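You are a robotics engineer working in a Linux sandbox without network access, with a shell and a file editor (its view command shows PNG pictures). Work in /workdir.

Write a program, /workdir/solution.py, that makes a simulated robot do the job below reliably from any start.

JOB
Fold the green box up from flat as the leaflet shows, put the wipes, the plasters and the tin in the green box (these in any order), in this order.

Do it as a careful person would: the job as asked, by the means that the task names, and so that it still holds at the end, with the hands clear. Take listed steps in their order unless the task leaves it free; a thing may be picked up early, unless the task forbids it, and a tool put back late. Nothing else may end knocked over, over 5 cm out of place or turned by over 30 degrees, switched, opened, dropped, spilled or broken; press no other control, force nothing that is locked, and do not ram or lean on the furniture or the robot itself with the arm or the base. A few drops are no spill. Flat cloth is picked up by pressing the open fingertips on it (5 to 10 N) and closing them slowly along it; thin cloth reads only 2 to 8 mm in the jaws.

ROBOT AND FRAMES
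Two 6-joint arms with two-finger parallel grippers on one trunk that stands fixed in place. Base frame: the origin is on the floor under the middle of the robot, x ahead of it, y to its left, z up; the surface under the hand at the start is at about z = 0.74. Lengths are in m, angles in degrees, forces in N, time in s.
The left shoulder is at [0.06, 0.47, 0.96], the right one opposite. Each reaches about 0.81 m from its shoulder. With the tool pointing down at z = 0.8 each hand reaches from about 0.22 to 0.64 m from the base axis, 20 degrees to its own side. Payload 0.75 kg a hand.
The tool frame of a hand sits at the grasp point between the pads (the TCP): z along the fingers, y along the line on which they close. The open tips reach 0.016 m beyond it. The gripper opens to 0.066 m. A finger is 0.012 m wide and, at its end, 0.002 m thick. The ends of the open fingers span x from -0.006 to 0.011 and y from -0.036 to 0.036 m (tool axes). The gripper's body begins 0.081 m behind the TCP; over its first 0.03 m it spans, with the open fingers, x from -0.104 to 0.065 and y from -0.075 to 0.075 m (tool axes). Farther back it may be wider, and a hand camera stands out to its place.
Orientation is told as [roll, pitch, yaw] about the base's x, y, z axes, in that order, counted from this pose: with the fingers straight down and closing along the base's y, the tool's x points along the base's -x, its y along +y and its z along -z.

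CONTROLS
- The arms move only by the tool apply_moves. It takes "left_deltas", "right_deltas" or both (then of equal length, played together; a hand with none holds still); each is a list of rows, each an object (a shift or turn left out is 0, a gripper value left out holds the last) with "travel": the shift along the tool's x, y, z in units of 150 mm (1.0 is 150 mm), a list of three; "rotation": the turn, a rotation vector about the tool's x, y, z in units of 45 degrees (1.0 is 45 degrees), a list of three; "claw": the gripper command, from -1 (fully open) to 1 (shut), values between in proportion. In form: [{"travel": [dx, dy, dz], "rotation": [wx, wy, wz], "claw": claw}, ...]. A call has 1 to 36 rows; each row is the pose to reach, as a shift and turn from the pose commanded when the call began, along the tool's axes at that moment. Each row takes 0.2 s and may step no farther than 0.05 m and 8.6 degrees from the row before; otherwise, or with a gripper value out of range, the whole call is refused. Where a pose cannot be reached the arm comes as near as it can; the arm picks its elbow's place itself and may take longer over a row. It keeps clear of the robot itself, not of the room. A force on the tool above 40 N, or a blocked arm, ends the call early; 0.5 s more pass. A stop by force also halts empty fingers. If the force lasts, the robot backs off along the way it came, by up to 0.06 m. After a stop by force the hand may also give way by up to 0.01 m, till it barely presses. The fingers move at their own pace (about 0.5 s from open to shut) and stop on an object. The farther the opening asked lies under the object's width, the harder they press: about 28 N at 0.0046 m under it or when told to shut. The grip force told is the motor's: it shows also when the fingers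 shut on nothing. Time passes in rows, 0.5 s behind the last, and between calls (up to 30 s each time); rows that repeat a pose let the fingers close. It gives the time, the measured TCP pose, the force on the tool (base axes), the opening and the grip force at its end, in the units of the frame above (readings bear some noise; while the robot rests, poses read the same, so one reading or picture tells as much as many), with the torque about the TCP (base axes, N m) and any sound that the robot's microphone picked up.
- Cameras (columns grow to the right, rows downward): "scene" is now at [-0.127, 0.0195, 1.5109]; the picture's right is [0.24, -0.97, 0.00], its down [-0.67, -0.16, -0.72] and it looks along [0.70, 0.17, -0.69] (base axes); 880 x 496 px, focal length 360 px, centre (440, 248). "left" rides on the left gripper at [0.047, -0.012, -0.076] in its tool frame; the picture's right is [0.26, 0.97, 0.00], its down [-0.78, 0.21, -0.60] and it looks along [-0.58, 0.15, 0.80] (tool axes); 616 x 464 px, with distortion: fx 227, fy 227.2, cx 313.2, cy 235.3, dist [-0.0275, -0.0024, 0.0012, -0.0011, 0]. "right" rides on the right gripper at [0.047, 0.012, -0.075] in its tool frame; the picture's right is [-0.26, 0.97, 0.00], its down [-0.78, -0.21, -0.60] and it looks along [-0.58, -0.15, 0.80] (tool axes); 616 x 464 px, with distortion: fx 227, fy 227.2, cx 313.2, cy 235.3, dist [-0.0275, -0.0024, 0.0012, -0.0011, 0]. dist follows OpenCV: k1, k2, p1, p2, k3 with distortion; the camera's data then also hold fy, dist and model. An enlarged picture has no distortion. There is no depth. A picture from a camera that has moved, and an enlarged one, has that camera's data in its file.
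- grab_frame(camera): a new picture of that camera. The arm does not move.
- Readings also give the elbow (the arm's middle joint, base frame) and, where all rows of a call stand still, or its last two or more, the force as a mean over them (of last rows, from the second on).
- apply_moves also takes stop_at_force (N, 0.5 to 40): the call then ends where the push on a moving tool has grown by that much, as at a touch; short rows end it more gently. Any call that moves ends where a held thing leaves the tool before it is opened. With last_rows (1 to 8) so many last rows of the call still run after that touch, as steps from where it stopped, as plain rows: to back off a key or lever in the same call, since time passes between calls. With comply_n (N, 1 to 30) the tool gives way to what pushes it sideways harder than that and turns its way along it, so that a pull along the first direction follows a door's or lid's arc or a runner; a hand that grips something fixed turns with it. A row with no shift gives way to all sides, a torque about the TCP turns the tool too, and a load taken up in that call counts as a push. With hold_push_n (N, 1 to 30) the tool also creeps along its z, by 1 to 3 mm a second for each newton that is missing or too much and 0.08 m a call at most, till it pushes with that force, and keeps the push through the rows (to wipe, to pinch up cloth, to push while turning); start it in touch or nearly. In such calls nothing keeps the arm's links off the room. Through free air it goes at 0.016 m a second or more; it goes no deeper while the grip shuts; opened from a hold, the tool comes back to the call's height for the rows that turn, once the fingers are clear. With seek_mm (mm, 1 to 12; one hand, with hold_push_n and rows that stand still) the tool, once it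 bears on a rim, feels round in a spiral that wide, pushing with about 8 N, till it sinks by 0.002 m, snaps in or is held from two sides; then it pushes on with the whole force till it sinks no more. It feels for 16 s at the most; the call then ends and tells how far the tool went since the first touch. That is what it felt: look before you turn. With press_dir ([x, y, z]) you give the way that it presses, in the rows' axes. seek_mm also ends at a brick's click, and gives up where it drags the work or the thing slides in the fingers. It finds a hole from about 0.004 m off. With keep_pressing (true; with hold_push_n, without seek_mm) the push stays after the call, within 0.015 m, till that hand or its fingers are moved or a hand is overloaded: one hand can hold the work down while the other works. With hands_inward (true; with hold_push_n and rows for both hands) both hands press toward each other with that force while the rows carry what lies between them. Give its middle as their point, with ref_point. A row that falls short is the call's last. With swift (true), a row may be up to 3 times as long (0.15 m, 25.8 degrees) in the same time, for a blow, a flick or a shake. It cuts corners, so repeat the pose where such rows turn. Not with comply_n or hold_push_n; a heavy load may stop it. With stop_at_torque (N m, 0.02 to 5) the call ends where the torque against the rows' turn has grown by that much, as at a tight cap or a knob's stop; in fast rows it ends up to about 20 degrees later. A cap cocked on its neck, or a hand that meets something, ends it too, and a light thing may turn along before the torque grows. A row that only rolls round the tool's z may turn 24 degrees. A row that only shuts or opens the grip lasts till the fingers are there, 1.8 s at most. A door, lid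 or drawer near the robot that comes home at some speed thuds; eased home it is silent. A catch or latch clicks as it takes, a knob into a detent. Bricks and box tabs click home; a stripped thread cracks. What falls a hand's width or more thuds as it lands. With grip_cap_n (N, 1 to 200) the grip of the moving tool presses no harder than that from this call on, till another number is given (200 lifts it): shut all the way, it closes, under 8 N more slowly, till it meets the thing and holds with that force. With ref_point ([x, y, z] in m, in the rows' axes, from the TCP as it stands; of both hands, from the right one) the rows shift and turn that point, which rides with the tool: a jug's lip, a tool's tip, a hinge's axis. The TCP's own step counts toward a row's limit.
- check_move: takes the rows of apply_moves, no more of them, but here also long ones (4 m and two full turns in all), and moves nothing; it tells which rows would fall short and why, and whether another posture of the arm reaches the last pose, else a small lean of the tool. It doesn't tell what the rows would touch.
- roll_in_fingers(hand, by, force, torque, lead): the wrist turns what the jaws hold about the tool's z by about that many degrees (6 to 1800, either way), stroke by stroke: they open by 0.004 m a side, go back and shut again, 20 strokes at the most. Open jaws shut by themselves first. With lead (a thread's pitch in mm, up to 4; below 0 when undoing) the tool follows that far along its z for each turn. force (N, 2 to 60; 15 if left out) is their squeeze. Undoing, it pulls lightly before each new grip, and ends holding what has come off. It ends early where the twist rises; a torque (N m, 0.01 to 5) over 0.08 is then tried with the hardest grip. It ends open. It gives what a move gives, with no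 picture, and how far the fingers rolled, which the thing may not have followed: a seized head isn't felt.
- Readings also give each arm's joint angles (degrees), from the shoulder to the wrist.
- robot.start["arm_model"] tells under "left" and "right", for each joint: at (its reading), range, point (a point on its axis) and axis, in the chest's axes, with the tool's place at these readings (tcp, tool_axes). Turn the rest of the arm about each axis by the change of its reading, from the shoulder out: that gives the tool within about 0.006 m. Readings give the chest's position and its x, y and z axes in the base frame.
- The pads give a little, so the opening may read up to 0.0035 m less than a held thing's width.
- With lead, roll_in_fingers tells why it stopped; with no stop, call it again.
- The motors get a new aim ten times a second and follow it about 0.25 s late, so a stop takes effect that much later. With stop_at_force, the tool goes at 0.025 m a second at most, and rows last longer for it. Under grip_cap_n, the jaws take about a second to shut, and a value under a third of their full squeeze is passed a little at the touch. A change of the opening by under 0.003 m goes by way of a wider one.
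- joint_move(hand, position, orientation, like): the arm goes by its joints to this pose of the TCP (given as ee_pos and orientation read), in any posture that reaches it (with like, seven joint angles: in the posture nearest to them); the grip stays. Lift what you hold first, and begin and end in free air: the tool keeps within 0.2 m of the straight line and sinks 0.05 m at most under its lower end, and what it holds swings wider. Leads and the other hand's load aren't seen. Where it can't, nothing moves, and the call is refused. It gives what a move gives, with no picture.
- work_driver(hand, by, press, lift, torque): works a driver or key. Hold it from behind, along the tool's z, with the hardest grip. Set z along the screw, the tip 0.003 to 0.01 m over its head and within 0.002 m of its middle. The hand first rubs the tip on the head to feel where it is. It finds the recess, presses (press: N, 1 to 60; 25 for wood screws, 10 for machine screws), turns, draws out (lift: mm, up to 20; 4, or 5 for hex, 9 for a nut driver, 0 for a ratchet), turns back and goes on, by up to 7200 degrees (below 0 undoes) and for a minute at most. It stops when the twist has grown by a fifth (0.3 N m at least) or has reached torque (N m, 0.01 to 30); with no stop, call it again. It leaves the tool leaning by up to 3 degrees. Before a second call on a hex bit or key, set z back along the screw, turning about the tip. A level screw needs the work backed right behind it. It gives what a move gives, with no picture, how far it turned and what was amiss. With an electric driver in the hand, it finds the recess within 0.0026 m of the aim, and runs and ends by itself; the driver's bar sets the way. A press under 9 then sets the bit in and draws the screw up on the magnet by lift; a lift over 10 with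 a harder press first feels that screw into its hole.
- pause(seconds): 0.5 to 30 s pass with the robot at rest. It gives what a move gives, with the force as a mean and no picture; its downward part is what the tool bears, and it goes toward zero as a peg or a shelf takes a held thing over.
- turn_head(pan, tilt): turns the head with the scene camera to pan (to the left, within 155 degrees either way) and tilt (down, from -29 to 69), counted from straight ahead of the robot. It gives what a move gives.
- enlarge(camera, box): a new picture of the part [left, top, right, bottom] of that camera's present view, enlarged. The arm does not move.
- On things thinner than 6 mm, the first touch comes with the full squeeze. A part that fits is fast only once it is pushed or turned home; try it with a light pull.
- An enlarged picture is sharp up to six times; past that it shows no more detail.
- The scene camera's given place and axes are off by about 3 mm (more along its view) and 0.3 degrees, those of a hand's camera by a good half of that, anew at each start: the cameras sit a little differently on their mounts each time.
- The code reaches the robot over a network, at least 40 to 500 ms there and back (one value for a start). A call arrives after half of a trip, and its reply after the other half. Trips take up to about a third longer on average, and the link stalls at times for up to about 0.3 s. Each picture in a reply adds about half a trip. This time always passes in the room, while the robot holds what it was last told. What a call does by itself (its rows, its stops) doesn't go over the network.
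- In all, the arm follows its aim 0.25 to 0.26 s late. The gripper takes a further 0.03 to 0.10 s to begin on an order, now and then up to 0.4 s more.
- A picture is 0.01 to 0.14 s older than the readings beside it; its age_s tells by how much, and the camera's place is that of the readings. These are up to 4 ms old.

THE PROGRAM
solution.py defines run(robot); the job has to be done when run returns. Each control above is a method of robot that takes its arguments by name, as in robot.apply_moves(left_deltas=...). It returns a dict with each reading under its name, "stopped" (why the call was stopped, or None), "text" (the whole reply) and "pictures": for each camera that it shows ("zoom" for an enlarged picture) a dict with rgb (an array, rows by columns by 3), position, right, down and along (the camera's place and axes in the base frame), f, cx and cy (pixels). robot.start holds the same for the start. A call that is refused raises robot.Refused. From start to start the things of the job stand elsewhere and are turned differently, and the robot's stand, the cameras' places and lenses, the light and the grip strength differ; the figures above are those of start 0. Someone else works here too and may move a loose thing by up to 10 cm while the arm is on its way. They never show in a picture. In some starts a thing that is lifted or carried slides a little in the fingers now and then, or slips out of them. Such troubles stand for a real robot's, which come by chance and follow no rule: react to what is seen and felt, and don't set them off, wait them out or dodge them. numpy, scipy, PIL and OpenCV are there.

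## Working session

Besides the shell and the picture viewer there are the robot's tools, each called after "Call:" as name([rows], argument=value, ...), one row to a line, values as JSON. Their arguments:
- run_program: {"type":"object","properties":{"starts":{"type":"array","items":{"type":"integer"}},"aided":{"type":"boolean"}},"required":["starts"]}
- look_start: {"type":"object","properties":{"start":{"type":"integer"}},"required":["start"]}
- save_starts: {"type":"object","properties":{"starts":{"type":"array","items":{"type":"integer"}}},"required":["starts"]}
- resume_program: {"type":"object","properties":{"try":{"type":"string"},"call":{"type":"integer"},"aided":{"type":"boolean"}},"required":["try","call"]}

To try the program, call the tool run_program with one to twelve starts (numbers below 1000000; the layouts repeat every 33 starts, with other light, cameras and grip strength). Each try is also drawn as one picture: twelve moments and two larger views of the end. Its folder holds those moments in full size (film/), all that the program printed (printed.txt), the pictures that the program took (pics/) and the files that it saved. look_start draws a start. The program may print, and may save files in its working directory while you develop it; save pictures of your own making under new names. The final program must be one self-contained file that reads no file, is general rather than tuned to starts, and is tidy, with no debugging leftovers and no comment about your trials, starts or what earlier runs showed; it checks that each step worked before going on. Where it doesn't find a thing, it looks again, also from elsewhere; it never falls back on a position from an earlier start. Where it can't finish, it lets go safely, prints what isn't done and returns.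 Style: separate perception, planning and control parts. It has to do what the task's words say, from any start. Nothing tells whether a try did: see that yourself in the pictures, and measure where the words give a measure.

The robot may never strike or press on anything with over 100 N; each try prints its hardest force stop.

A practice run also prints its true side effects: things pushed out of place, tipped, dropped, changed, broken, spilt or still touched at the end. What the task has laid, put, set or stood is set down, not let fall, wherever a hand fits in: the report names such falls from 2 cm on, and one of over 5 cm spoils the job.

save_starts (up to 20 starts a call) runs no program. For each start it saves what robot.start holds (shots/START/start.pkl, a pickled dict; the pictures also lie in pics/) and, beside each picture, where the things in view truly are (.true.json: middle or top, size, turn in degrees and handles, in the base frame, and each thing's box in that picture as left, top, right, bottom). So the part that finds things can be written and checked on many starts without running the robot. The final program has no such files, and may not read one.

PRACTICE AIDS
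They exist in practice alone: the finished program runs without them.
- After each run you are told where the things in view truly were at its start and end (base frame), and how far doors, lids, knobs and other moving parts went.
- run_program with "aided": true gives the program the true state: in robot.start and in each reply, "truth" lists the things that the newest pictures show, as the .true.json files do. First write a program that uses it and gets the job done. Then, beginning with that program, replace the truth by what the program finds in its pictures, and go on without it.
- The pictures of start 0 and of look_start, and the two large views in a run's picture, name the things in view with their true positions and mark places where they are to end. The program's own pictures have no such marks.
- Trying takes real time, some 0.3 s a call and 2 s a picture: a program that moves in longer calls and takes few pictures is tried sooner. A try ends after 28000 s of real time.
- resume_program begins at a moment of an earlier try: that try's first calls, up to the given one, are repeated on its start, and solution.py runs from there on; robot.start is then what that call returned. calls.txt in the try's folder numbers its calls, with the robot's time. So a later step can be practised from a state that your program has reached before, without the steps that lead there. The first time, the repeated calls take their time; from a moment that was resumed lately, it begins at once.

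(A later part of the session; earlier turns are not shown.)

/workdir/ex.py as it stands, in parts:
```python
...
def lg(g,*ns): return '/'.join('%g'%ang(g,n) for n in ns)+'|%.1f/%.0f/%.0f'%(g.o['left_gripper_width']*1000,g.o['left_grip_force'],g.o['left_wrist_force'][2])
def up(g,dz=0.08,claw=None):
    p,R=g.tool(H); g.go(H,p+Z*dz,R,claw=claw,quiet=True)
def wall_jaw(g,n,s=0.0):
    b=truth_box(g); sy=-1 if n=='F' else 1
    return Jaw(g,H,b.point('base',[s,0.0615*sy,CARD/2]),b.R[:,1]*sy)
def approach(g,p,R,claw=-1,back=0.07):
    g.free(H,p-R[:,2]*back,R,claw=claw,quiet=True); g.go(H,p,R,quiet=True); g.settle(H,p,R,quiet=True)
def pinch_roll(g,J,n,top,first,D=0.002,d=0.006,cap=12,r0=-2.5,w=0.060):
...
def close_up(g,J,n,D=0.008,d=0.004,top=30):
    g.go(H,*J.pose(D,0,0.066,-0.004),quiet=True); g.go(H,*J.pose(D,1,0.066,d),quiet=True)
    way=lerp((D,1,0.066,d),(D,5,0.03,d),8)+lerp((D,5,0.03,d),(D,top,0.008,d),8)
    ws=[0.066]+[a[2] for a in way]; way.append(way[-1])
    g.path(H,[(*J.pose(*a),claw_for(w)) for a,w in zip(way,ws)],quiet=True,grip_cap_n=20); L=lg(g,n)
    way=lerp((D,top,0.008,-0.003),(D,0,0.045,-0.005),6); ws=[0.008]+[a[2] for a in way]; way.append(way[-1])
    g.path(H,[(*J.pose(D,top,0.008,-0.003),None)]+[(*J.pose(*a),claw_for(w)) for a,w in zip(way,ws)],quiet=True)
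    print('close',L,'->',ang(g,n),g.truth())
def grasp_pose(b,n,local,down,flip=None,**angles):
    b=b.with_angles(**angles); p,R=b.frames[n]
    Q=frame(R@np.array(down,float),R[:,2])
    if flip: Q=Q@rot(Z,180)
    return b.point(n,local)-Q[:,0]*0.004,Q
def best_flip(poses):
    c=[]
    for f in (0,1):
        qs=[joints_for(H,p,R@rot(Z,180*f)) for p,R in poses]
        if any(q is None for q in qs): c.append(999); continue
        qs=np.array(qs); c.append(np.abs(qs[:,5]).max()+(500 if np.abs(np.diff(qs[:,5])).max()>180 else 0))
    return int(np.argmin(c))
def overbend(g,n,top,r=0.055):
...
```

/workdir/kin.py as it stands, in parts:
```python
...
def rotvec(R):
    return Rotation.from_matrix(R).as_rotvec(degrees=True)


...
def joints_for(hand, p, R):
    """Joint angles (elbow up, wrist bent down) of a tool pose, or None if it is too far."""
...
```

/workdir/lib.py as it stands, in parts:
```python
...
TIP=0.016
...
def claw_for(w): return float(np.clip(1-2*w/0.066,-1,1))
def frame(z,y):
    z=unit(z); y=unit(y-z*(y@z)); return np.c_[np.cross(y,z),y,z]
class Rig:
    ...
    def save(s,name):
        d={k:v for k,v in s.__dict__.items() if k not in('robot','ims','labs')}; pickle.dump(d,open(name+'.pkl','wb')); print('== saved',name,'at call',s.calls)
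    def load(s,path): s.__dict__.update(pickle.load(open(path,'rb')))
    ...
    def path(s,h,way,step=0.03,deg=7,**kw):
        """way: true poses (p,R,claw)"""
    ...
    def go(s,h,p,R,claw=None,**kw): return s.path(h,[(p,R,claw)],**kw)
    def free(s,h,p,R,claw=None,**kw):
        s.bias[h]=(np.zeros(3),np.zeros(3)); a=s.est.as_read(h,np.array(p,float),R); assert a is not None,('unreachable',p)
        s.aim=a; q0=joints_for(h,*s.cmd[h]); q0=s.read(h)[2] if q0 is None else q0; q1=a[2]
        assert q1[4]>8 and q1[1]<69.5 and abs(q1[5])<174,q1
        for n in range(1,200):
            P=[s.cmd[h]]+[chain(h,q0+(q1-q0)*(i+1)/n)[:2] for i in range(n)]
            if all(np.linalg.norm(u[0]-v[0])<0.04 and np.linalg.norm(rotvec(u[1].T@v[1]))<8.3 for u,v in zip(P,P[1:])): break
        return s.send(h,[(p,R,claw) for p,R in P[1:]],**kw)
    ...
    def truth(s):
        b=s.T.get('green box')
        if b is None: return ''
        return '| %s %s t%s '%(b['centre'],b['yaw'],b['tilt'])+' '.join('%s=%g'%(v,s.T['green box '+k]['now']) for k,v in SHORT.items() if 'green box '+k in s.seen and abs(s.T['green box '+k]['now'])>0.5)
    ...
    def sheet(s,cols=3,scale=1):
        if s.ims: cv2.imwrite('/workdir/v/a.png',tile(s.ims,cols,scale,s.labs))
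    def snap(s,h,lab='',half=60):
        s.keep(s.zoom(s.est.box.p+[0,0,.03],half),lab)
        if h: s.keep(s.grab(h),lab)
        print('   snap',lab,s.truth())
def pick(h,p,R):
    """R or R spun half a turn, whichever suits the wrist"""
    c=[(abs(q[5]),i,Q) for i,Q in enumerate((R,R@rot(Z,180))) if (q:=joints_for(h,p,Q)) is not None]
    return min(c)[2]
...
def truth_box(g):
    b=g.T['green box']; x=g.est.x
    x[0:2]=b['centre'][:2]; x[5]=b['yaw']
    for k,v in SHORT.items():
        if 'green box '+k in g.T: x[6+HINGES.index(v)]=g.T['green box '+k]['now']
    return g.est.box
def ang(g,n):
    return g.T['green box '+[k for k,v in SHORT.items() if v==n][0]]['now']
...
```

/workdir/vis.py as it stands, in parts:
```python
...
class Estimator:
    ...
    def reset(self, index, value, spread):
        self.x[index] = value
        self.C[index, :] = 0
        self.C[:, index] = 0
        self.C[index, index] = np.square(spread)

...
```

Call:
resume_program(try="009_start9", call=9, aided=true)

```text
start 9: the program crashed; ended at 139 s after 77 calls; force stops 0; side effects: none; picture: runs/014_start9/film.png
truly, at the start (base frame, m): green box middle [0.352, 0.179, 0.741], turned -60.0 degrees; wipes middle [0.447, -0.154, 0.762], turned -46.0 degrees; green box inside top [0.356, 0.181, 0.743], turned -60.0 degrees; plasters middle [0.501, -0.095, 0.759], turned -42.0 degrees; tin middle [0.555, -0.036, 0.761], turned -42.0 degrees; green box front wall middle [0.273, 0.134, 0.741], turned to 0.0 degrees (shut 90.0, open 0.0); green box right front ear middle [0.335, 0.028, 0.741], turned to 0.0 degrees (shut 90.0, open 0.0); green box left outer wall middle [0.289, 0.289, 0.741], turned to 0.0 degrees (shut 90.0, open 0.0);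 green box left front ear middle [0.214, 0.24, 0.741], turned to 0.0 degrees (shut 90.0, open 0.0); green box right inner wall middle [0.447, 0.012, 0.741], turned to 0.0 degrees (shut 90.0, open 0.0); green box back wall middle [0.431, 0.224, 0.741], turned to 0.0 degrees (shut 90.0, open 0.0); small bamboo board middle [0.504, -0.091, 0.743], turned -42.0 degrees; green box left wall top middle [0.273, 0.317, 0.741], turned to 0.0 degrees (shut 90.0, open 0.0); green box right wall top middle [0.431, 0.04, 0.741], turned to 0.0 degrees (shut 90.0, open 0.0); green box right outer wall middle [0.415, 0.068, 0.741], turned to 0.0 degrees (shut 90.0, open 0.0); green box left back ear middle [0.369, 0.329, 0.741], turned to 0.0 degrees (shut 90.0, open 0.0)
truly, at the end (base frame, m): green box middle [0.34, 0.173, 0.741], turned -60.0 degrees; wipes middle [0.447, -0.154, 0.762], turned -46.0 degrees; green box inside top [0.343, 0.175, 0.743], turned -60.0 degrees; plasters middle [0.501, -0.095, 0.759], turned -42.0 degrees; tin middle [0.555, -0.036, 0.761], turned -42.0 degrees; green box front wall middle [0.273, 0.134, 0.766], turned to 56.8 degrees (shut 90.0, open 0.0); green box right front ear middle [0.335, 0.029, 0.765], turned to 0.0 degrees (shut 90.0, open 0.0); green box left front ear middle [0.212, 0.24, 0.765], turned to 0.1 degrees (shut 90.0, open 0.0); green box right outer wall middle [0.404, 0.063, 0.742], turned to 0.0 degrees (shut 90.0, open 0.0); green box left outer wall middle [0.275, 0.283, 0.742], turned to 0.1 degrees (shut 90.0, open 0.0); green box right wall top middle [0.421, 0.035, 0.742], turned to -0.0 degrees (shut 90.0, open 0.0); green box back wall middle [0.414, 0.217, 0.757], turned to 32.2 degrees (shut 90.0, open 0.0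); green box left wall top middle [0.259, 0.311, 0.742], turned to -0.1 degrees (shut 90.0, open 0.0); green box right inner wall middle [0.437, 0.008, 0.742], turned to -0.0 degrees (shut 90.0, open 0.0); green box right back ear middle [0.475, 0.11, 0.756], turned to 0.1 degrees (shut 90.0, open 0.0); green box left inner wall middle [0.243, 0.338, 0.742], turned to -0.0 degrees (shut 90.0, open 0.0)
truly, parts that move: green box front wall turns from 90 (shut) to 0 (open) degrees: 0 at the start, 0 to 109.9 on the way, 56.8 at the end; green box right front ear turns from 90 (shut) to 0 (open) degrees: 0 at the start, 0 to 0 on the way, 0 at the end; green box left outer wall turns from 90 (shut) to 0 (open) degrees: 0 at the start, 0 to 2.1 on the way, 0.1 at the end; green box left front ear turns from 90 (shut) to 0 (open) degrees: 0 at the start, 0 to 0.1 on the way, 0.1 at the end; green box right inner wall turns from 90 (shut) to 0 (open) degrees: 0 at the start, 0 to 0 on the way, -0 at the end; green box back wall turns from 90 (shut) to 0 (open) degrees: 0 at the start, 0 to 64.2 on the way, 32.2 at the end; green box left wall top turns from 90 (shut) to 0 (open) degrees: 0 at the start, -0.1 to 0 on the way, -0.1 at the end; green box right wall top turns from 90 (shut) to 0 (open) degrees: 0 at the start, 0 to 0 on the way, -0 at the end
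   snap start | [0.352, 0.179, 0.741] -60.0 t0 
pinch 0.1|55.3/10/13 10.3|55.1/10/17 18.1|55.0/10/17 26.3|55.0/10/18 34.3|55.0/9/17 42.2|55.0/9/15 50.3|55.1/9/15 -> 21.0
pinch 21|56.4/0/16 31.9|50.0/11/15 39.9|49.9/10/16 48.3|49.7/10/16 56.5|49.2/11/14 64.6|49.1/11/15 73.5|48.4/11/15 -> 36.3
close 109.9|6.7/0/10 -> 58.0 | [0.356, 0.183, 0.741] -60.0 t0 F=58
   snap mid | [0.356, 0.183, 0.741] -60.0 t0 F=58
== saved midF at call 40
   snap start | [0.356, 0.183, 0.741] -60.0 t0 F=58
pinch 0.2|60.5/12/16 11.5|60.1/10/17 2.5|48.3/0/7 -> 2.8
pinch 2.9|55.7/10/13 12.9|56.0/12/17 21.4|56.0/11/19 29.2|55.4/10/12 37.4|55.1/10/14 45.4|55.0/9/12 -> 17.7
pinch 15.3|55.0/12/17 15.3|54.9/12/18 22.1|54.9/12/17 30.2|54.4/10/13 38|54.4/9/13 46|54.0/10/12 -> 20.1
pinch 20|51.5/12/16 30.6|51.3/10/17 38.9|51.0/10/17 47.9|49.8/10/14 55.8|49.4/12/13 64.2|49.1/10/11 -> 29.6
close 62.7|43.7/18/26 -> 32.2 | [0.342, 0.173, 0.741] -60.0 t0 F=56.8 B=32.2
   snap mid | [0.34, 0.173, 0.741] -60.0 t0 F=56.8 B=32.2
== saved midB at call 84
86 t 139.2 l tip [  7.9 -98.9  61.9] err [-12.3 -11.4  27.6] [-0.3 -0.4 -0.2] F [0.7, -0.9, 0.6] w 0.0295 0.0  [('left hand out of reach, approached as far as the arm can', "row 1 (row 1: the arm would meet the robot's body; short by 0.003 m and 0.0 degrees)")] | [0.34, 0.173, 0.741] -60.0 t0 F=56.8 B=32.2
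Traceback (most recent call last):
  File "solution.py", line 17, in run
    overbend(g,n,140)
    ~~~~~~~~^^^^^^^^^
  File "/workdir/ex.py", line 46, in overbend
    approach(g,*P(a0,f),claw=claw_for(0.03),back=0.05)
    ~~~~~~~~^^^^^^^^^^^^^^^^^^^^^^^^^^^^^^^^^^^^^^^^^^
  File "/workdir/ex.py", line 10, in approach
    g.free(H,p-R[:,2]*back,R,claw=claw,quiet=True); g.go(H,p,R,quiet=True); g.settle(H,p,R,quiet=True)
                                                    ~~~~^^^^^^^^^^^^^^^^^^
  File "/workdir/lib.py", line 51, in go
    def go(s,h,p,R,claw=None,**kw): return s.path(h,[(p,R,claw)],**kw)
                                           ~~~~~~^^^^^^^^^^^^^^^^^^^^^
  File "/workdir/lib.py", line 50, in path
    return s.send(h,P,**kw)
           ~~~~~~^^^^^^^^^^
  File "/workdir/lib.py", line 38, in send
    assert not any('reach' in k for k in s.o)
           ^^^^^^^^^^^^^^^^^^^^^^^^^^^^^^^^^^
AssertionError
```

View /workdir/runs/014_start9/film.png

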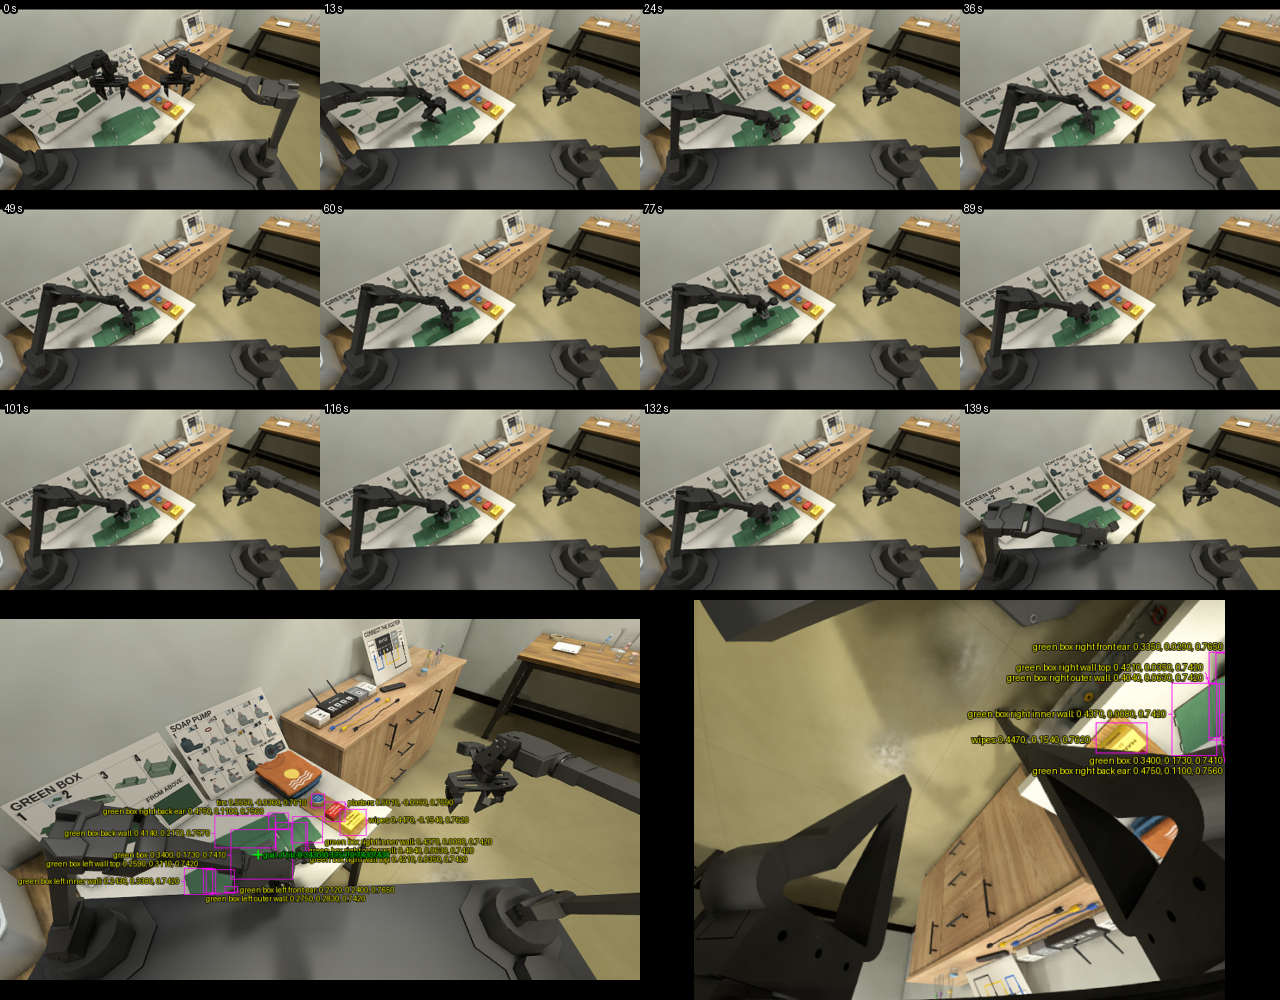

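```bash
cd /workdir && cat > solution.py <<'E'
import os,sys
sys.path.insert(0,"/workdir")
from ex import *
def run(robot):
    g=Rig(robot); g.est.reset(np.arange(18),np.zeros(18),np.ones(18))
    g.free(H,[0.42,0.25,0.95],R_DOWN,quiet=True)
    p0,Rc=g.cmd[H]; rng=np.random.default_rng(0); out=[]
    k=0
    while len(out)<260:
        y=rng.uniform(-0.05,0.55); z=rng.uniform(0.757,0.86); tilt=rng.uniform(0,55); az=rng.uniform(90,270) if rng.random()<0.75 else rng.uniform(-90,90); spin=rng.uniform(-180,180)
        R=rot(rot(Z,az)@Y,tilt)@rot(Z,spin)@R_DOWN
        xs=np.arange(0.44,0.12,-0.01); qs=[joints_for(H,np.array([x,y,z]),R) for x in xs]
        ok=[q is not None and q[4]>15 and q[4]<120 and abs(q[5])<170 and q[1]<66 for q in qs]
        if sum(ok)<12: continue
        xs=xs[ok]
        P=[(np.array([xs[0],y,z+0.05]),R)]+[(np.array([x,y,z]),R) for x in xs]
        rows=[{'travel':list(Rc.T@(p-p0)/0.15),'rotation':list(rotvec(Rc.T@Q)/45)} for p,Q in P]
        o=robot.check_move(left_deltas=rows)
        out.append((P,o['text']))
        if len(out)<5: print(o['text'][:900],list(o.keys()))
    pickle.dump(out,open('chk.pkl','wb'))
E
```

```text
(no output)
```

Call:
run_program(starts=[9], aided=true)

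```text
start 9: the program ran to its end; ended at 70 s after 261 calls; force stops 0; side effects: none; picture: runs/015_start9/film.png
truly, at the start (base frame, m): green box middle [0.352, 0.179, 0.741], turned -60.0 degrees; wipes middle [0.447, -0.154, 0.762], turned -46.0 degrees; green box inside top [0.356, 0.181, 0.743], turned -60.0 degrees; plasters middle [0.501, -0.095, 0.759], turned -42.0 degrees; tin middle [0.555, -0.036, 0.761], turned -42.0 degrees; green box front wall middle [0.273, 0.134, 0.741], turned to 0.0 degrees (shut 90.0, open 0.0); green box right front ear middle [0.335, 0.028, 0.741], turned to 0.0 degrees (shut 90.0, open 0.0); green box left outer wall middle [0.289, 0.289, 0.741], turned to 0.0 degrees (shut 90.0, open 0.0); green box left front ear middle [0.214, 0.24, 0.741], turned to 0.0 degrees (shut 90.0, open 0.0); green box right inner wall middle [0.447, 0.012, 0.741], turned to 0.0 degrees (shut 90.0, open 0.0); green box back wall middle [0.431, 0.224, 0.741], turned to 0.0 degrees (shut 90.0, open 0.0); small bamboo board middle [0.504, -0.091, 0.743], turned -42.0 degrees; green box left wall top middle [0.273, 0.317, 0.741], turned to 0.0 degrees (shut 90.0, open 0.0); green box right wall top middle [0.431, 0.04, 0.741], turned to 0.0 degrees (shut 90.0, open 0.0); green box right outer wall middle [0.415, 0.068, 0.741], turned to 0.0 degrees (shut 90.0, open 0.0); green box left back ear middle [0.369, 0.329, 0.741], turned to 0.0 degrees (shut 90.0, open 0.0)
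truly, at the end (base frame, m): green box middle [0.352, 0.179, 0.741], turned -60.0 degrees; wipes middle [0.447, -0.154, 0.762], turned -46.0 degrees; green box inside top [0.356, 0.181, 0.743], turned -60.0 degrees; plasters middle [0.501, -0.095, 0.759], turned -42.0 degrees; tin middle [0.555, -0.036, 0.761], turned -42.0 degrees; green box back wall middle [0.431, 0.224, 0.741], turned to 0.0 degrees (shut 90.0, open 0.0); green box left back ear middle [0.369, 0.329, 0.741], turned to 0.0 degrees (shut 90.0, open 0.0); green box left outer wall middle [0.289, 0.289, 0.741], turned to 0.0 degrees (shut 90.0, open 0.0); green box right back ear middle [0.49, 0.117, 0.741], turned to 0.0 degrees (shut 90.0, open 0.0); green box left wall top middle [0.273, 0.317, 0.741], turned to 0.0 degrees (shut 90.0, open 0.0); green box right outer wall middle [0.415, 0.068, 0.741], turned to 0.0 degrees (shut 90.0, open 0.0); green box left inner wall middle [0.257, 0.345, 0.741], turned to 0.0 degrees (shut 90.0, open 0.0); green box front wall middle [0.273, 0.134, 0.741], turned to 0.0 degrees (shut 90.0, open 0.0); green box left front ear middle [0.214, 0.24, 0.741], turned to 0.0 degrees (shut 90.0, open 0.0); green box right wall top middle [0.431, 0.04, 0.741], turned to 0.0 degrees (shut 90.0, open 0.0); green box right front ear middle [0.335, 0.028, 0.741], turned to 0.0 degrees (shut 90.0, open 0.0)
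truly, parts that move: green box front wall turns from 90 (shut) to 0 (open) degrees: 0 at the start, 0 to 0 on the way, 0 at the end; green box right front ear turns from 90 (shut) to 0 (open) degrees: 0 at the start, 0 to 0 on the way, 0 at the end; green box left outer wall turns from 90 (shut) to 0 (open) degrees: 0 at the start, 0 to 0 on the way, 0 at the end; green box left front ear turns from 90 (shut) to 0 (open) degrees: 0 at the start, 0 to 0 on the way, 0 at the end; green box right inner wall turns from 90 (shut) to 0 (open) degrees: 0 at the start, 0 to 0 on the way, 0 at the end; green box back wall turns from 90 (shut) to 0 (open) degrees: 0 at the start, 0 to 0 on the way, 0 at the end; green box left wall top turns from 90 (shut) to 0 (open) degrees: 0 at the start, 0 to 0 on the way, 0 at the end; green box right wall top turns from 90 (shut) to 0 (open) degrees: 0 at the start, 0 to 0 on the way, 0 at the end
left hand would fall short: row 1, 2, 3, 4, 5, 6, 7, 8, 9, 10, 11, 12, 13, 14 (row 1: joint 6 at its end (1 is at the shoulder); short by 0.017 m and 11.0 degrees; no clear posture reaches the last pose from here) ['stopped', 'text', 'left hand would fall short', 'truth', 'pictures']
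left hand would fall short: row 1, 2, 3, 4, 5, 6, 7, 8, 9, 10, 11, 12, 13, 14, 15, 16, 17 (row 1: joint 6 at its end (1 is at the shoulder); short by 0.008 m and 9.0 degrees; no clear posture reaches the last pose from here) ['stopped', 'text', 'left hand would fall short', 'truth', 'pictures']
left hand would fall short: row 22, 23, 24, 25, 26, 27, 28, 29, 30, 31, 32, 33 (row 22: the arm would meet the robot's body; short by 0.012 m and 0.0 degrees; no clear posture reaches the last pose from here) ['stopped', 'text', 'left hand would fall short', 'truth', 'pictures']
left hand would fall short: row 24, 25, 26, 27, 28, 29, 30, 31, 32, 33 (row 24: the arm would meet the robot's body; short by 0.01 m and 0.0 degrees; no clear posture reaches the last pose from here) ['stopped', 'text', 'left hand would fall short', 'truth', 'pictures']
```

```bash
cd /workdir && cat > ana3.py <<'E'
import pickle,re,collections
from kin import *
out=pickle.load(open('runs/015_start9/chk.pkl','rb'))
D=[];why=collections.Counter()
for P,t in out:
    m=re.search(r'\(row (\d+): ([^;]*); short by ([\d.]+) m',t)
    if not m: why['ok']+=1; continue
    why[m.group(2)]+=1
    k=int(m.group(1))
    if 'body' in m.group(2) and k>2:
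        p,R=P[k-1]; p=p+X*float(m.group(3)); D.append((p,R))
print(why,len(D))
pickle.dump(D,open('deck.pkl','wb'))
rows=[]
for p,R in D:
    w=p-0.2*R[:,2]
    rows.append(np.r_[p,w,R[0]])
rows=np.array(rows); np.set_printoptions(precision=3,suppress=True,linewidth=200)
print(rows[np.argsort(rows[:,5])][::3])
E
python ana3.py
```

```text
Counter({"the arm would meet the robot's body": 198, 'joint 6 at its end (1 is at the shoulder)': 39, 'ok': 13, 'the arm would meet the other arm': 5, "the arm can't take that pose from this posture": 2, 'joint 4 at its end (1 is at the shoulder)': 2, 'the arm is stretched': 1}) 195
[[ 0.296  0.495  0.758  0.189  0.616  0.875 -0.297 -0.79   0.537]
 [ 0.202  0.108  0.771  0.264  0.256  0.891 -0.951 -0.007 -0.309]
 [ 0.335  0.54   0.762  0.191  0.532  0.901  0.675 -0.163  0.719]
 [ 0.265  0.532  0.764  0.211  0.657  0.911 -0.565  0.779  0.27 ]
 [ 0.252  0.464  0.76   0.198  0.347  0.913 -0.904 -0.333  0.269]
 [ 0.204  0.472  0.793  0.296  0.599  0.918 -0.8    0.387 -0.458]
 [ 0.214  0.269  0.772  0.313  0.359  0.92  -0.349 -0.796 -0.495]
 [ 0.242  0.42   0.758  0.206  0.526  0.924 -0.85  -0.494  0.182]
 [ 0.191  0.316  0.765  0.281  0.245  0.929 -0.893 -0.032 -0.45 ]
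 [ 0.23   0.388  0.815  0.224  0.227  0.933 -0.87   0.493  0.031]
 [ 0.282  0.434  0.803  0.19   0.316  0.937  0.186  0.869  0.458]
 [ 0.293  0.498  0.806  0.175  0.587  0.941 -0.067 -0.806  0.588]
 [ 0.268  0.134  0.781  0.219  0.028  0.943 -0.196  0.949  0.245]
 [ 0.263  0.463  0.771  0.205  0.387  0.947 -0.944  0.151  0.292]
 [ 0.325  0.312  0.81   0.224  0.414  0.949  0.718 -0.48   0.505]
 [ 0.215  0.216  0.763  0.273  0.234  0.953  0.773  0.565 -0.288]
 [ 0.2    0.152  0.772  0.256  0.089  0.954  0.923  0.265 -0.278]
 [ 0.226  0.467  0.758  0.262  0.475  0.955  0.663  0.727 -0.18 ]
 [ 0.191  0.152  0.826  0.188 -0.     0.955  0.97   0.243  0.016]
 [ 0.337  0.269  0.805  0.217  0.216  0.956  0.79   0.126  0.599]
 [ 0.26   0.484  0.78   0.198  0.551  0.958 -0.754 -0.58   0.308]
 [ 0.217  0.042  0.78   0.292  0.08   0.962 -0.178  0.91  -0.376]
 [ 0.229  0.278  0.795  0.175  0.374  0.962 -0.947 -0.169  0.272]
 [ 0.215  0.225  0.836  0.179  0.077  0.965 -0.341 -0.922  0.181]
 [ 0.284  0.471  0.79   0.212  0.411  0.966  0.514  0.779  0.359]
 [ 0.214  0.243  0.769  0.211  0.238  0.969 -0.982  0.186  0.016]
 [ 0.242  0.231  0.794  0.227  0.135  0.969  0.222  0.972  0.077]
 [ 0.259  0.495  0.788  0.187  0.531  0.971 -0.889  0.284  0.359]
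 [ 0.271  0.021  0.796  0.189  0.067  0.972  0.057  0.911  0.408]
 [ 0.31   0.167  0.8    0.215  0.196  0.974  0.879 -0.035  0.476]
 [ 0.242  0.381  0.798  0.222  0.291  0.976  0.287  0.953  0.101]
 [ 0.229  0.035  0.777  0.229  0.032  0.977  0.839  0.544  0.   ]
 [ 0.155  0.061  0.848  0.208  0.203  0.979 -0.418  0.869 -0.266]
 [ 0.237 -0.019  0.78   0.231 -0.004  0.979 -0.698  0.715  0.031]
 [ 0.264  0.431  0.782  0.259  0.441  0.982  0.945  0.325  0.026]
 [ 0.274  0.492  0.849  0.132  0.535  0.983 -0.701  0.056  0.711]
 [ 0.215  0.087  0.829  0.204 -0.036  0.986 -0.458 -0.887  0.055]
 [ 0.215  0.199  0.833  0.26   0.081  0.988 -0.201 -0.954 -0.223]
 [ 0.171  0.128  0.832  0.254  0.218  0.99  -0.757  0.507 -0.413]
 [ 0.208 -0.046  0.831  0.107 -0.113  0.991 -0.688 -0.524  0.503]
 [ 0.213  0.452  0.835  0.278  0.557  0.993  0.32   0.89  -0.325]
 [ 0.244  0.363  0.797  0.218  0.361  0.995 -0.367  0.921  0.129]
 [ 0.2    0.053  0.808  0.267  0.046  0.996 -0.889 -0.312 -0.335]
 [ 0.226  0.326  0.814  0.212  0.254  1.    -0.801  0.594  0.072]
 [ 0.158  0.054  0.842  0.27   0.102  1.001  0.055  0.827 -0.559]
 [ 0.239  0.175  0.806  0.212  0.206  1.001 -0.186  0.973  0.133]
 [ 0.218  0.257  0.808  0.263  0.247  1.003  0.545 -0.807 -0.227]
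 [ 0.206  0.119  0.832  0.308  0.102  1.003 -0.702  0.495 -0.512]
 [ 0.227  0.238  0.814  0.219  0.293  1.006  0.36  -0.932  0.04 ]
 [ 0.255  0.537  0.818  0.203  0.506  1.008  0.307  0.916  0.259]
 [ 0.166  0.193  0.852  0.07   0.117  1.01  -0.814 -0.325  0.482]
 [ 0.218  0.307  0.813  0.22   0.306  1.013  0.784  0.621 -0.009]
 [ 0.226  0.025  0.82   0.199  0.069  1.014  0.061 -0.989  0.134]
 [ 0.228  0.388  0.815  0.228  0.393  1.015 -0.363  0.932  0.001]
 [ 0.267  0.546  0.837  0.233  0.463  1.016  0.823  0.543  0.169]
 [ 0.274  0.468  0.855  0.162  0.436  1.017  0.411  0.718  0.562]
 [ 0.26   0.487  0.846  0.183  0.426  1.02  -0.172 -0.907  0.385]
 [ 0.216  0.269  0.844  0.151  0.331  1.022  0.569  0.755  0.327]
 [ 0.191  0.053  0.844  0.135 -0.009  1.026 -0.955  0.102  0.279]
 [ 0.213  0.019  0.826  0.212  0.019  1.026 -0.722  0.692  0.006]
 [ 0.194  0.296  0.839  0.146  0.255  1.029 -0.964  0.122  0.238]
 [ 0.215  0.06   0.838  0.169  0.037  1.031  0.29   0.929  0.231]
 [ 0.214  0.254  0.841  0.173  0.247  1.037  0.347  0.915  0.204]
 [ 0.212  0.545  0.852  0.227  0.492  1.044  0.845 -0.529 -0.076]
 [ 0.149  0.343  0.851  0.161  0.339  1.051 -0.456  0.888 -0.058]]
```

```bash
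cd /workdir && cat > ana4.py <<'E'
import pickle
from kin import *
from scipy.optimize import least_squares
np.set_printoptions(precision=3,suppress=True,linewidth=200)
D=pickle.load(open('deck.pkl','rb'))
P=np.array([d[0] for d in D]); R=np.array([d[1] for d in D])
def gaps(v):
    xd,zd,rc,zc=v[:4]; S=v[4:].reshape(-1,4)
    W=P[:,None]+np.einsum('nij,kj->nki',R,S[:,:3])
    a=np.stack([W[...,0]-xd,np.maximum(W[...,2]-zd,0.85-W[...,2])],-1)
    d=np.linalg.norm(np.maximum(a,0),axis=-1)+np.minimum(a.max(-1),0)
    a=np.stack([np.hypot(W[...,0]-0.06,W[...,1]-0.47)-rc,np.maximum(W[...,2]-zc,0.85-W[...,2])],-1)
    d2=np.linalg.norm(np.maximum(a,0),axis=-1)+np.minimum(a.max(-1),0)
    return np.minimum(d,d2)-S[:,3]
v0=np.array([0.16,0.89,0.10,0.96, -0.085,0,-0.11,0.03, 0.05,0,-0.08,0.025, 0,0.06,-0.1,0.03, 0,-0.06,-0.1,0.03, 0,0,-0.2,0.05, 0,0,-0.14,0.05, -0.03,0,-0.17,0.04])
r=least_squares(lambda v:np.r_[gaps(v).min(1),(v-v0)*0.15],v0,loss='soft_l1',f_scale=0.004)
g=gaps(r.x); print(r.x[:4]); print(r.x[4:].reshape(-1,4)); print(np.bincount(g.argmin(1)),np.percentile(g.min(1),[0,5,25,50,75,95,100]))
E
python ana4.py
```

```text
[0.161 0.817 0.088 0.88 ]
[[-0.093  0.001 -0.129  0.03 ]
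 [ 0.039 -0.008 -0.053  0.014]
 [-0.     0.026 -0.053  0.063]
 [ 0.    -0.019 -0.04   0.062]
 [-0.001 -0.003 -0.205  0.03 ]
 [-0.003 -0.019 -0.089  0.073]
 [-0.049  0.006 -0.121  0.078]]
[ 0  0 54 62  0 44 35] [-0.025 -0.01  -0.004  0.     0.004  0.015  0.024]
```

```bash
cd /workdir && cat > ana4.py <<'E'
import pickle
from kin import *
from scipy.optimize import least_squares
np.set_printoptions(precision=3,suppress=True,linewidth=200)
D=pickle.load(open('deck.pkl','rb'))
P=np.array([d[0] for d in D]); R=np.array([d[1] for d in D])
def gaps(v):
    xd,zd,zb,rc,zc=v[:5]; S=v[5:].reshape(-1,4)
    W=P[:,None]+np.einsum('nij,kj->nki',R,S[:,:3])
    a=np.stack([W[...,0]-xd,np.maximum(W[...,2]-zd,zb-W[...,2])],-1)
    d=np.linalg.norm(np.maximum(a,0),axis=-1)+np.minimum(a.max(-1),0)
    a=np.stack([np.hypot(W[...,0]-0.06,W[...,1]-0.47)-rc,np.maximum(W[...,2]-zc,0.85-W[...,2])],-1)
    d2=np.linalg.norm(np.maximum(a,0),axis=-1)+np.minimum(a.max(-1),0)
    return np.minimum(d,d2)-S[:,3]
v0=np.array([0.16,0.88,0.80,0.10,0.93, -0.085,0,-0.11,0.02, 0.05,0,-0.08,0.02, 0,0.06,-0.09,0.02, 0,-0.06,-0.09,0.02, 0,0,-0.2,0.04, 0,0,-0.14,0.04, 0,0.03,-0.01,0.01,0,-0.03,-0.01,0.01])
rng=np.random.default_rng(0); best=None
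for i in range(30):
    v=v0+rng.normal(0,0.008,len(v0)); v[1]=rng.uniform(.8,.9); v[2]=rng.uniform(.6,.8)
    r=least_squares(lambda v:np.r_[gaps(v).min(1),((v-v0)*0.05)],v,loss='soft_l1',f_scale=0.003,max_nfev=60)
    if best is None or r.cost<best.cost: best=r
r=best
g=gaps(r.x); print(r.x[:5]); print(r.x[5:].reshape(-1,4)); print(np.bincount(g.argmin(1)),np.percentile(g.min(1),[0,5,25,50,75,95,100]))
E
python ana4.py
```

```text
[0.157 0.822 0.77  0.087 0.886]
[[-0.093  0.    -0.115  0.042]
 [ 0.061 -0.012 -0.083  0.022]
 [ 0.     0.042 -0.068  0.053]
 [-0.001 -0.032 -0.045  0.053]
 [-0.008  0.002 -0.153  0.061]
 [-0.005 -0.041 -0.089  0.056]
 [ 0.001  0.036 -0.     0.032]
 [ 0.004 -0.036  0.005  0.028]]
[26 14 31 40  5 24 29 26] [-0.01  -0.005 -0.002  0.     0.002  0.005  0.013]
```

```bash
cd /workdir
cat >> ex.py <<'E'
def drag(g,x,y,yaw,d=0.004):
    b=truth_box(g); R=pick(H,b.p,frame(-Z,b.R[:,1])); top=b.p+Z*(CARD/2+TIP)
    approach(g,top+Z*0.005,R); g.go(H,top-Z*d,R)
    g.go(H,np.r_[x,y,top[2]-d],rot(Z,yaw-b.yaw)@R,step=0.01,deg=3); up(g,0.03); print('drag',g.truth())
def ear(g,n,top=140,r=0.036,depth=0.004):
    b=truth_box(g); sy=-1 if n[1]=='F' else 1; sx=-1 if n[0]=='L' else 1; a0=ang(g,n)
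    P=lambda a,f=0:grasp_pose(b,n,[sx*(0.095+r),sy*(0.114-depth),0],[0,-sy,0],f,**{n:a})
    f=best_flip([P(a) for a in np.linspace(a0,top,5)])
    approach(g,*P(a0,f),claw=claw_for(0.02),back=0.05)
    g.go(H,*P(a0,f),claw=1,grip_cap_n=200,quiet=True); L=[lg(g,n,n[1])]
    for a in np.linspace(a0,top,4)[1:]:
        g.path(H,[(*P(x,f),None) for x in np.linspace(a-(top-a0)/3,a,8)[1:]],quiet=True); L.append(lg(g,n,n[1])+' y%g'%g.T['green box']['yaw'])
    g.snap(H,'ear')
    rest=(top-22)*2/3
    g.path(H,[(*P(x,f),None) for x in np.linspace(top,rest,10)[1:]],quiet=True); L.append(lg(g,n,n[1]))
    p,R=P(rest,f); g.go(H,p,R,claw=claw_for(0.02),quiet=True); g.go(H,p-R[:,2]*0.05,R,quiet=True)
    print('ear',' '.join(L),'->',g.truth())
E
cat > solution.py <<'E'
import os,sys
sys.path.insert(0,"/workdir")
from ex import *
def run(robot):
    g=Rig(robot); g.load('/workdir/runs/009_start9/cal.pkl')
    try:
        g.snap(None,'start')
        drag(g,0.41,0.25,-50)
        for n in 'FB':
            first=True
            for k in range(4):
                if ang(g,n)>33: break
                J=wall_jaw(g,n)
                pinch_roll(g,J,n,48 if n=='F' else 40,first,w=0.06 if ang(g,n)<10 else 0.056); first=False
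            close_up(g,wall_jaw(g,n),n); up(g)
            g.snap(None,'mid')
        g.save('mid')
        for n in 'FB':
            overbend(g,n,140)
        g.snap(H,'walls')
        g.save('walls')
        ear(g,'RF'); g.snap(H,'end')
    finally: g.sheet(4,0.6)
E
```

```text
(no output)
```

Call:
resume_program(try="009_start9", call=9, aided=true)

```text
start 9: the program ran to its end; ended at 214 s after 133 calls; force stops 0; side effects: none; picture: runs/016_start9/film.png
truly, at the start (base frame, m): green box middle [0.352, 0.179, 0.741], turned -60.0 degrees; wipes middle [0.447, -0.154, 0.762], turned -46.0 degrees; green box inside top [0.356, 0.181, 0.743], turned -60.0 degrees; plasters middle [0.501, -0.095, 0.759], turned -42.0 degrees; tin middle [0.555, -0.036, 0.761], turned -42.0 degrees; green box front wall middle [0.273, 0.134, 0.741], turned to 0.0 degrees (shut 90.0, open 0.0); green box right front ear middle [0.335, 0.028, 0.741], turned to 0.0 degrees (shut 90.0, open 0.0); green box left outer wall middle [0.289, 0.289, 0.741], turned to 0.0 degrees (shut 90.0, open 0.0); green box left front ear middle [0.214, 0.24, 0.741], turned to 0.0 degrees (shut 90.0, open 0.0); green box right inner wall middle [0.447, 0.012, 0.741], turned to 0.0 degrees (shut 90.0, open 0.0); green box back wall middle [0.431, 0.224, 0.741], turned to 0.0 degrees (shut 90.0, open 0.0); small bamboo board middle [0.504, -0.091, 0.743], turned -42.0 degrees; green box left wall top middle [0.273, 0.317, 0.741], turned to 0.0 degrees (shut 90.0, open 0.0); green box right wall top middle [0.431, 0.04, 0.741], turned to 0.0 degrees (shut 90.0, open 0.0); green box right outer wall middle [0.415, 0.068, 0.741], turned to 0.0 degrees (shut 90.0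, open 0.0); green box left back ear middle [0.369, 0.329, 0.741], turned to 0.0 degrees (shut 90.0, open 0.0)
truly, at the end (base frame, m): green box middle [0.381, 0.223, 0.741], turned -54.0 degrees; wipes middle [0.447, -0.154, 0.762], turned -46.0 degrees; green box inside top [0.385, 0.225, 0.743], turned -54.0 degrees; plasters middle [0.501, -0.095, 0.759], turned -42.0 degrees; tin middle [0.555, -0.036, 0.761], turned -42.0 degrees; green box right front ear middle [0.397, 0.108, 0.779], turned to 75.1 degrees (shut 90.0, open 0.0); green box front wall middle [0.319, 0.178, 0.766], turned to 58.0 degrees (shut 90.0, open 0.0); green box right outer wall middle [0.456, 0.119, 0.742], turned to 0.5 degrees (shut 90.0, open 0.0); green box right wall top middle [0.475, 0.093, 0.742], turned to 0.1 degrees (shut 90.0, open 0.0); green box right inner wall middle [0.493, 0.067, 0.742], turned to 0.0 degrees (shut 90.0, open 0.0); green box right back ear middle [0.51, 0.165, 0.768], turned to -0.3 degrees (shut 90.0, open 0.0); green box back wall middle [0.439, 0.264, 0.769], turned to 70.5 degrees (shut 90.0, open 0.0); green box left front ear middle [0.248, 0.277, 0.765], turned to -1.1 degrees (shut 90.0, open 0.0); small bamboo board middle [0.504, -0.091, 0.743], turned -42.0 degrees; green box left outer wall middle [0.307, 0.326, 0.742], turned to 0.2 degrees (shut 90.0, open 0.0); green box left back ear middle [0.368, 0.363, 0.767], turned to -1.4 degrees (shut 90.0, open 0.0)
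truly, parts that move: green box front wall turns from 90 (shut) to 0 (open) degrees: 0 at the start, 0 to 138.2 on the way, 58 at the end; green box right front ear turns from 90 (shut) to 0 (open) degrees: 0 at the start, -4 to 140.8 on the way, 75.1 at the end; green box left outer wall turns from 90 (shut) to 0 (open) degrees: 0 at the start, 0 to 1.1 on the way, 0.2 at the end; green box left front ear turns from 90 (shut) to 0 (open) degrees: 0 at the start, -4 to 0 on the way, -1.1 at the end; green box right inner wall turns from 90 (shut) to 0 (open) degrees: 0 at the start, -0.1 to 0 on the way, 0 at the end; green box back wall turns from 90 (shut) to 0 (open) degrees: 0 at the start, 0 to 133.7 on the way, 70.5 at the end; green box left wall top turns from 90 (shut) to 0 (open) degrees: 0 at the start, -0.1 to 0 on the way, -0.1 at the end; green box right wall top turns from 90 (shut) to 0 (open) degrees: 0 at the start, -0.1 to 0.1 on the way, 0.1 at the end
12.4] w 0.0659 0.1   | [0.352, 0.179, 0.741] -60.0 t0 
17 t 27.1 l tip [-24.   68.6   2.2] err [-10.8 -15.8   3.4] [-0.4 -0.2 -2.3] F [-5.0, -3.6, 13.6] w 0.0659 0.1   | [0.397, 0.23, 0.741] -56.0 t0 
drag | [0.398, 0.234, 0.741] -55.0 t0 
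pinch 0.1|58.5/8/20 10.7|57.9/11/20 18.8|57.9/10/20 4.9|40.8/0/7 -> 5.0
pinch 5.1|55.9/11/14 15|55.7/11/17 22.9|55.7/10/16 31.1|55.3/10/15 39.5|55.2/12/15 47.4|54.9/11/16 55.3|54.5/11/15 -> 24.1
pinch 23.9|50.8/11/20 34.6|48.7/13/17 42.5|48.7/10/17 50.9|48.6/10/16 59.2|48.4/9/17 67.6|47.6/10/17 76.7|46.8/11/17 -> 38.1
close 111.3|6.6/0/11 -> 59.4 | [0.405, 0.233, 0.741] -54.0 t0 F=59.4
   snap mid | [0.405, 0.233, 0.741] -54.0 t0 F=59.3
pinch 0.6|59.8/12/18 11.3|59.8/10/18 2.7|48.0/0/9 -> 2.8
pinch 2.8|59.3/11/15 13.6|58.5/10/20 21.5|54.7/12/18 29.3|55.2/12/16 37.7|55.2/12/15 45.3|55.0/11/15 -> 18.0
pinch 18|54.3/6/18 28.8|51.8/11/17 36.7|51.3/11/19 45.5|50.9/12/18 53.4|50.8/11/13 61.6|50.3/10/12 -> 28.8
90 t 139.1 l tip [ 8.7 79.1 13.8] err [ 4.7 -2.4  6.3] [-0.3 -0.2 -0.4] F [-0.4, 0.1, 5.2] w 0.0401 0.1 stopped in row 4 (left hand): the held thing left the tool; the commanded pose is now the measured one [('stopped in row 4 (left hand)', 'the held thing left the tool; the commanded pose is now the measured one')] | [0.403, 0.221, 0.741] -56.0 t0 F=58.3 B=74.8 Lo=0.7
pinch 29.2|48.2/9/18 47|42.0/9/19 56.3|41.0/10/18 64.9|40.6/5/17 74.8|40.1/0/5 -> 38.1
close 110.5|6.9/0/9 -> 58.4 | [0.386, 0.218, 0.741] -54.0 t0 F=57.9 B=58.4
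   snap mid | [0.386, 0.218, 0.741] -54.0 t0 F=57.9 B=58.4
== saved mid at call 97
   snap over | [0.385, 0.22, 0.741] -55.0 t0 F=138.2 B=44.3 LF=-4 RF=-4
over 57.3|1.9/31/4 83.8|1.9/31/8 111.6|1.9/31/4 137.9|1.9/31/8 78.9|1.9/32/4 -> | [0.386, 0.219, 0.741] -54.0 t0 F=73.2 B=45.1 LF=-1.1 RF=-1.1
   snap over | [0.388, 0.219, 0.748] -54.0 t6 F=56.6 B=133.7 LF=-1.1 RF=-1.1 LB=-1.5 Lo=1.1
over 45.3|1.8/30/-0 75.3|1.8/31/-1 105.4|1.8/31/0 133.6|1.8/31/3 75.6|1.8/31/-0 -> | [0.386, 0.22, 0.741] -55.0 t0 F=57.2 B=70.6 LF=-1.1 RF=-1.1 LB=-1.4 Ro=0.6
   snap walls | [0.386, 0.22, 0.741] -55.0 t0 F=57.2 B=70.6 LF=-1.1 RF=-1.1 LB=-1.4 Ro=0.6
== saved walls at call 126
   snap ear | [0.388, 0.221, 0.742] -56.0 t0 F=58 B=70.5 LF=-1.1 RF=140.8 LB=-1.4
ear -2/56.9|2.1/31/3 41.8/56.9|2.1/31/6 y-53 90.7/57.5|2.1/31/6 y-53 140.7/58|2.1/30/6 y-56 77.5/58|2.1/31/2 -> | [0.381, 0.223, 0.741] -54.0 t0 F=58 B=70.5 LF=-1.1 RF=75.1 LB=-1.4
   snap end | [0.381, 0.223, 0.741] -54.0 t0 F=58 B=70.5 LF=-1.1 RF=75.1 LB=-1.4
```

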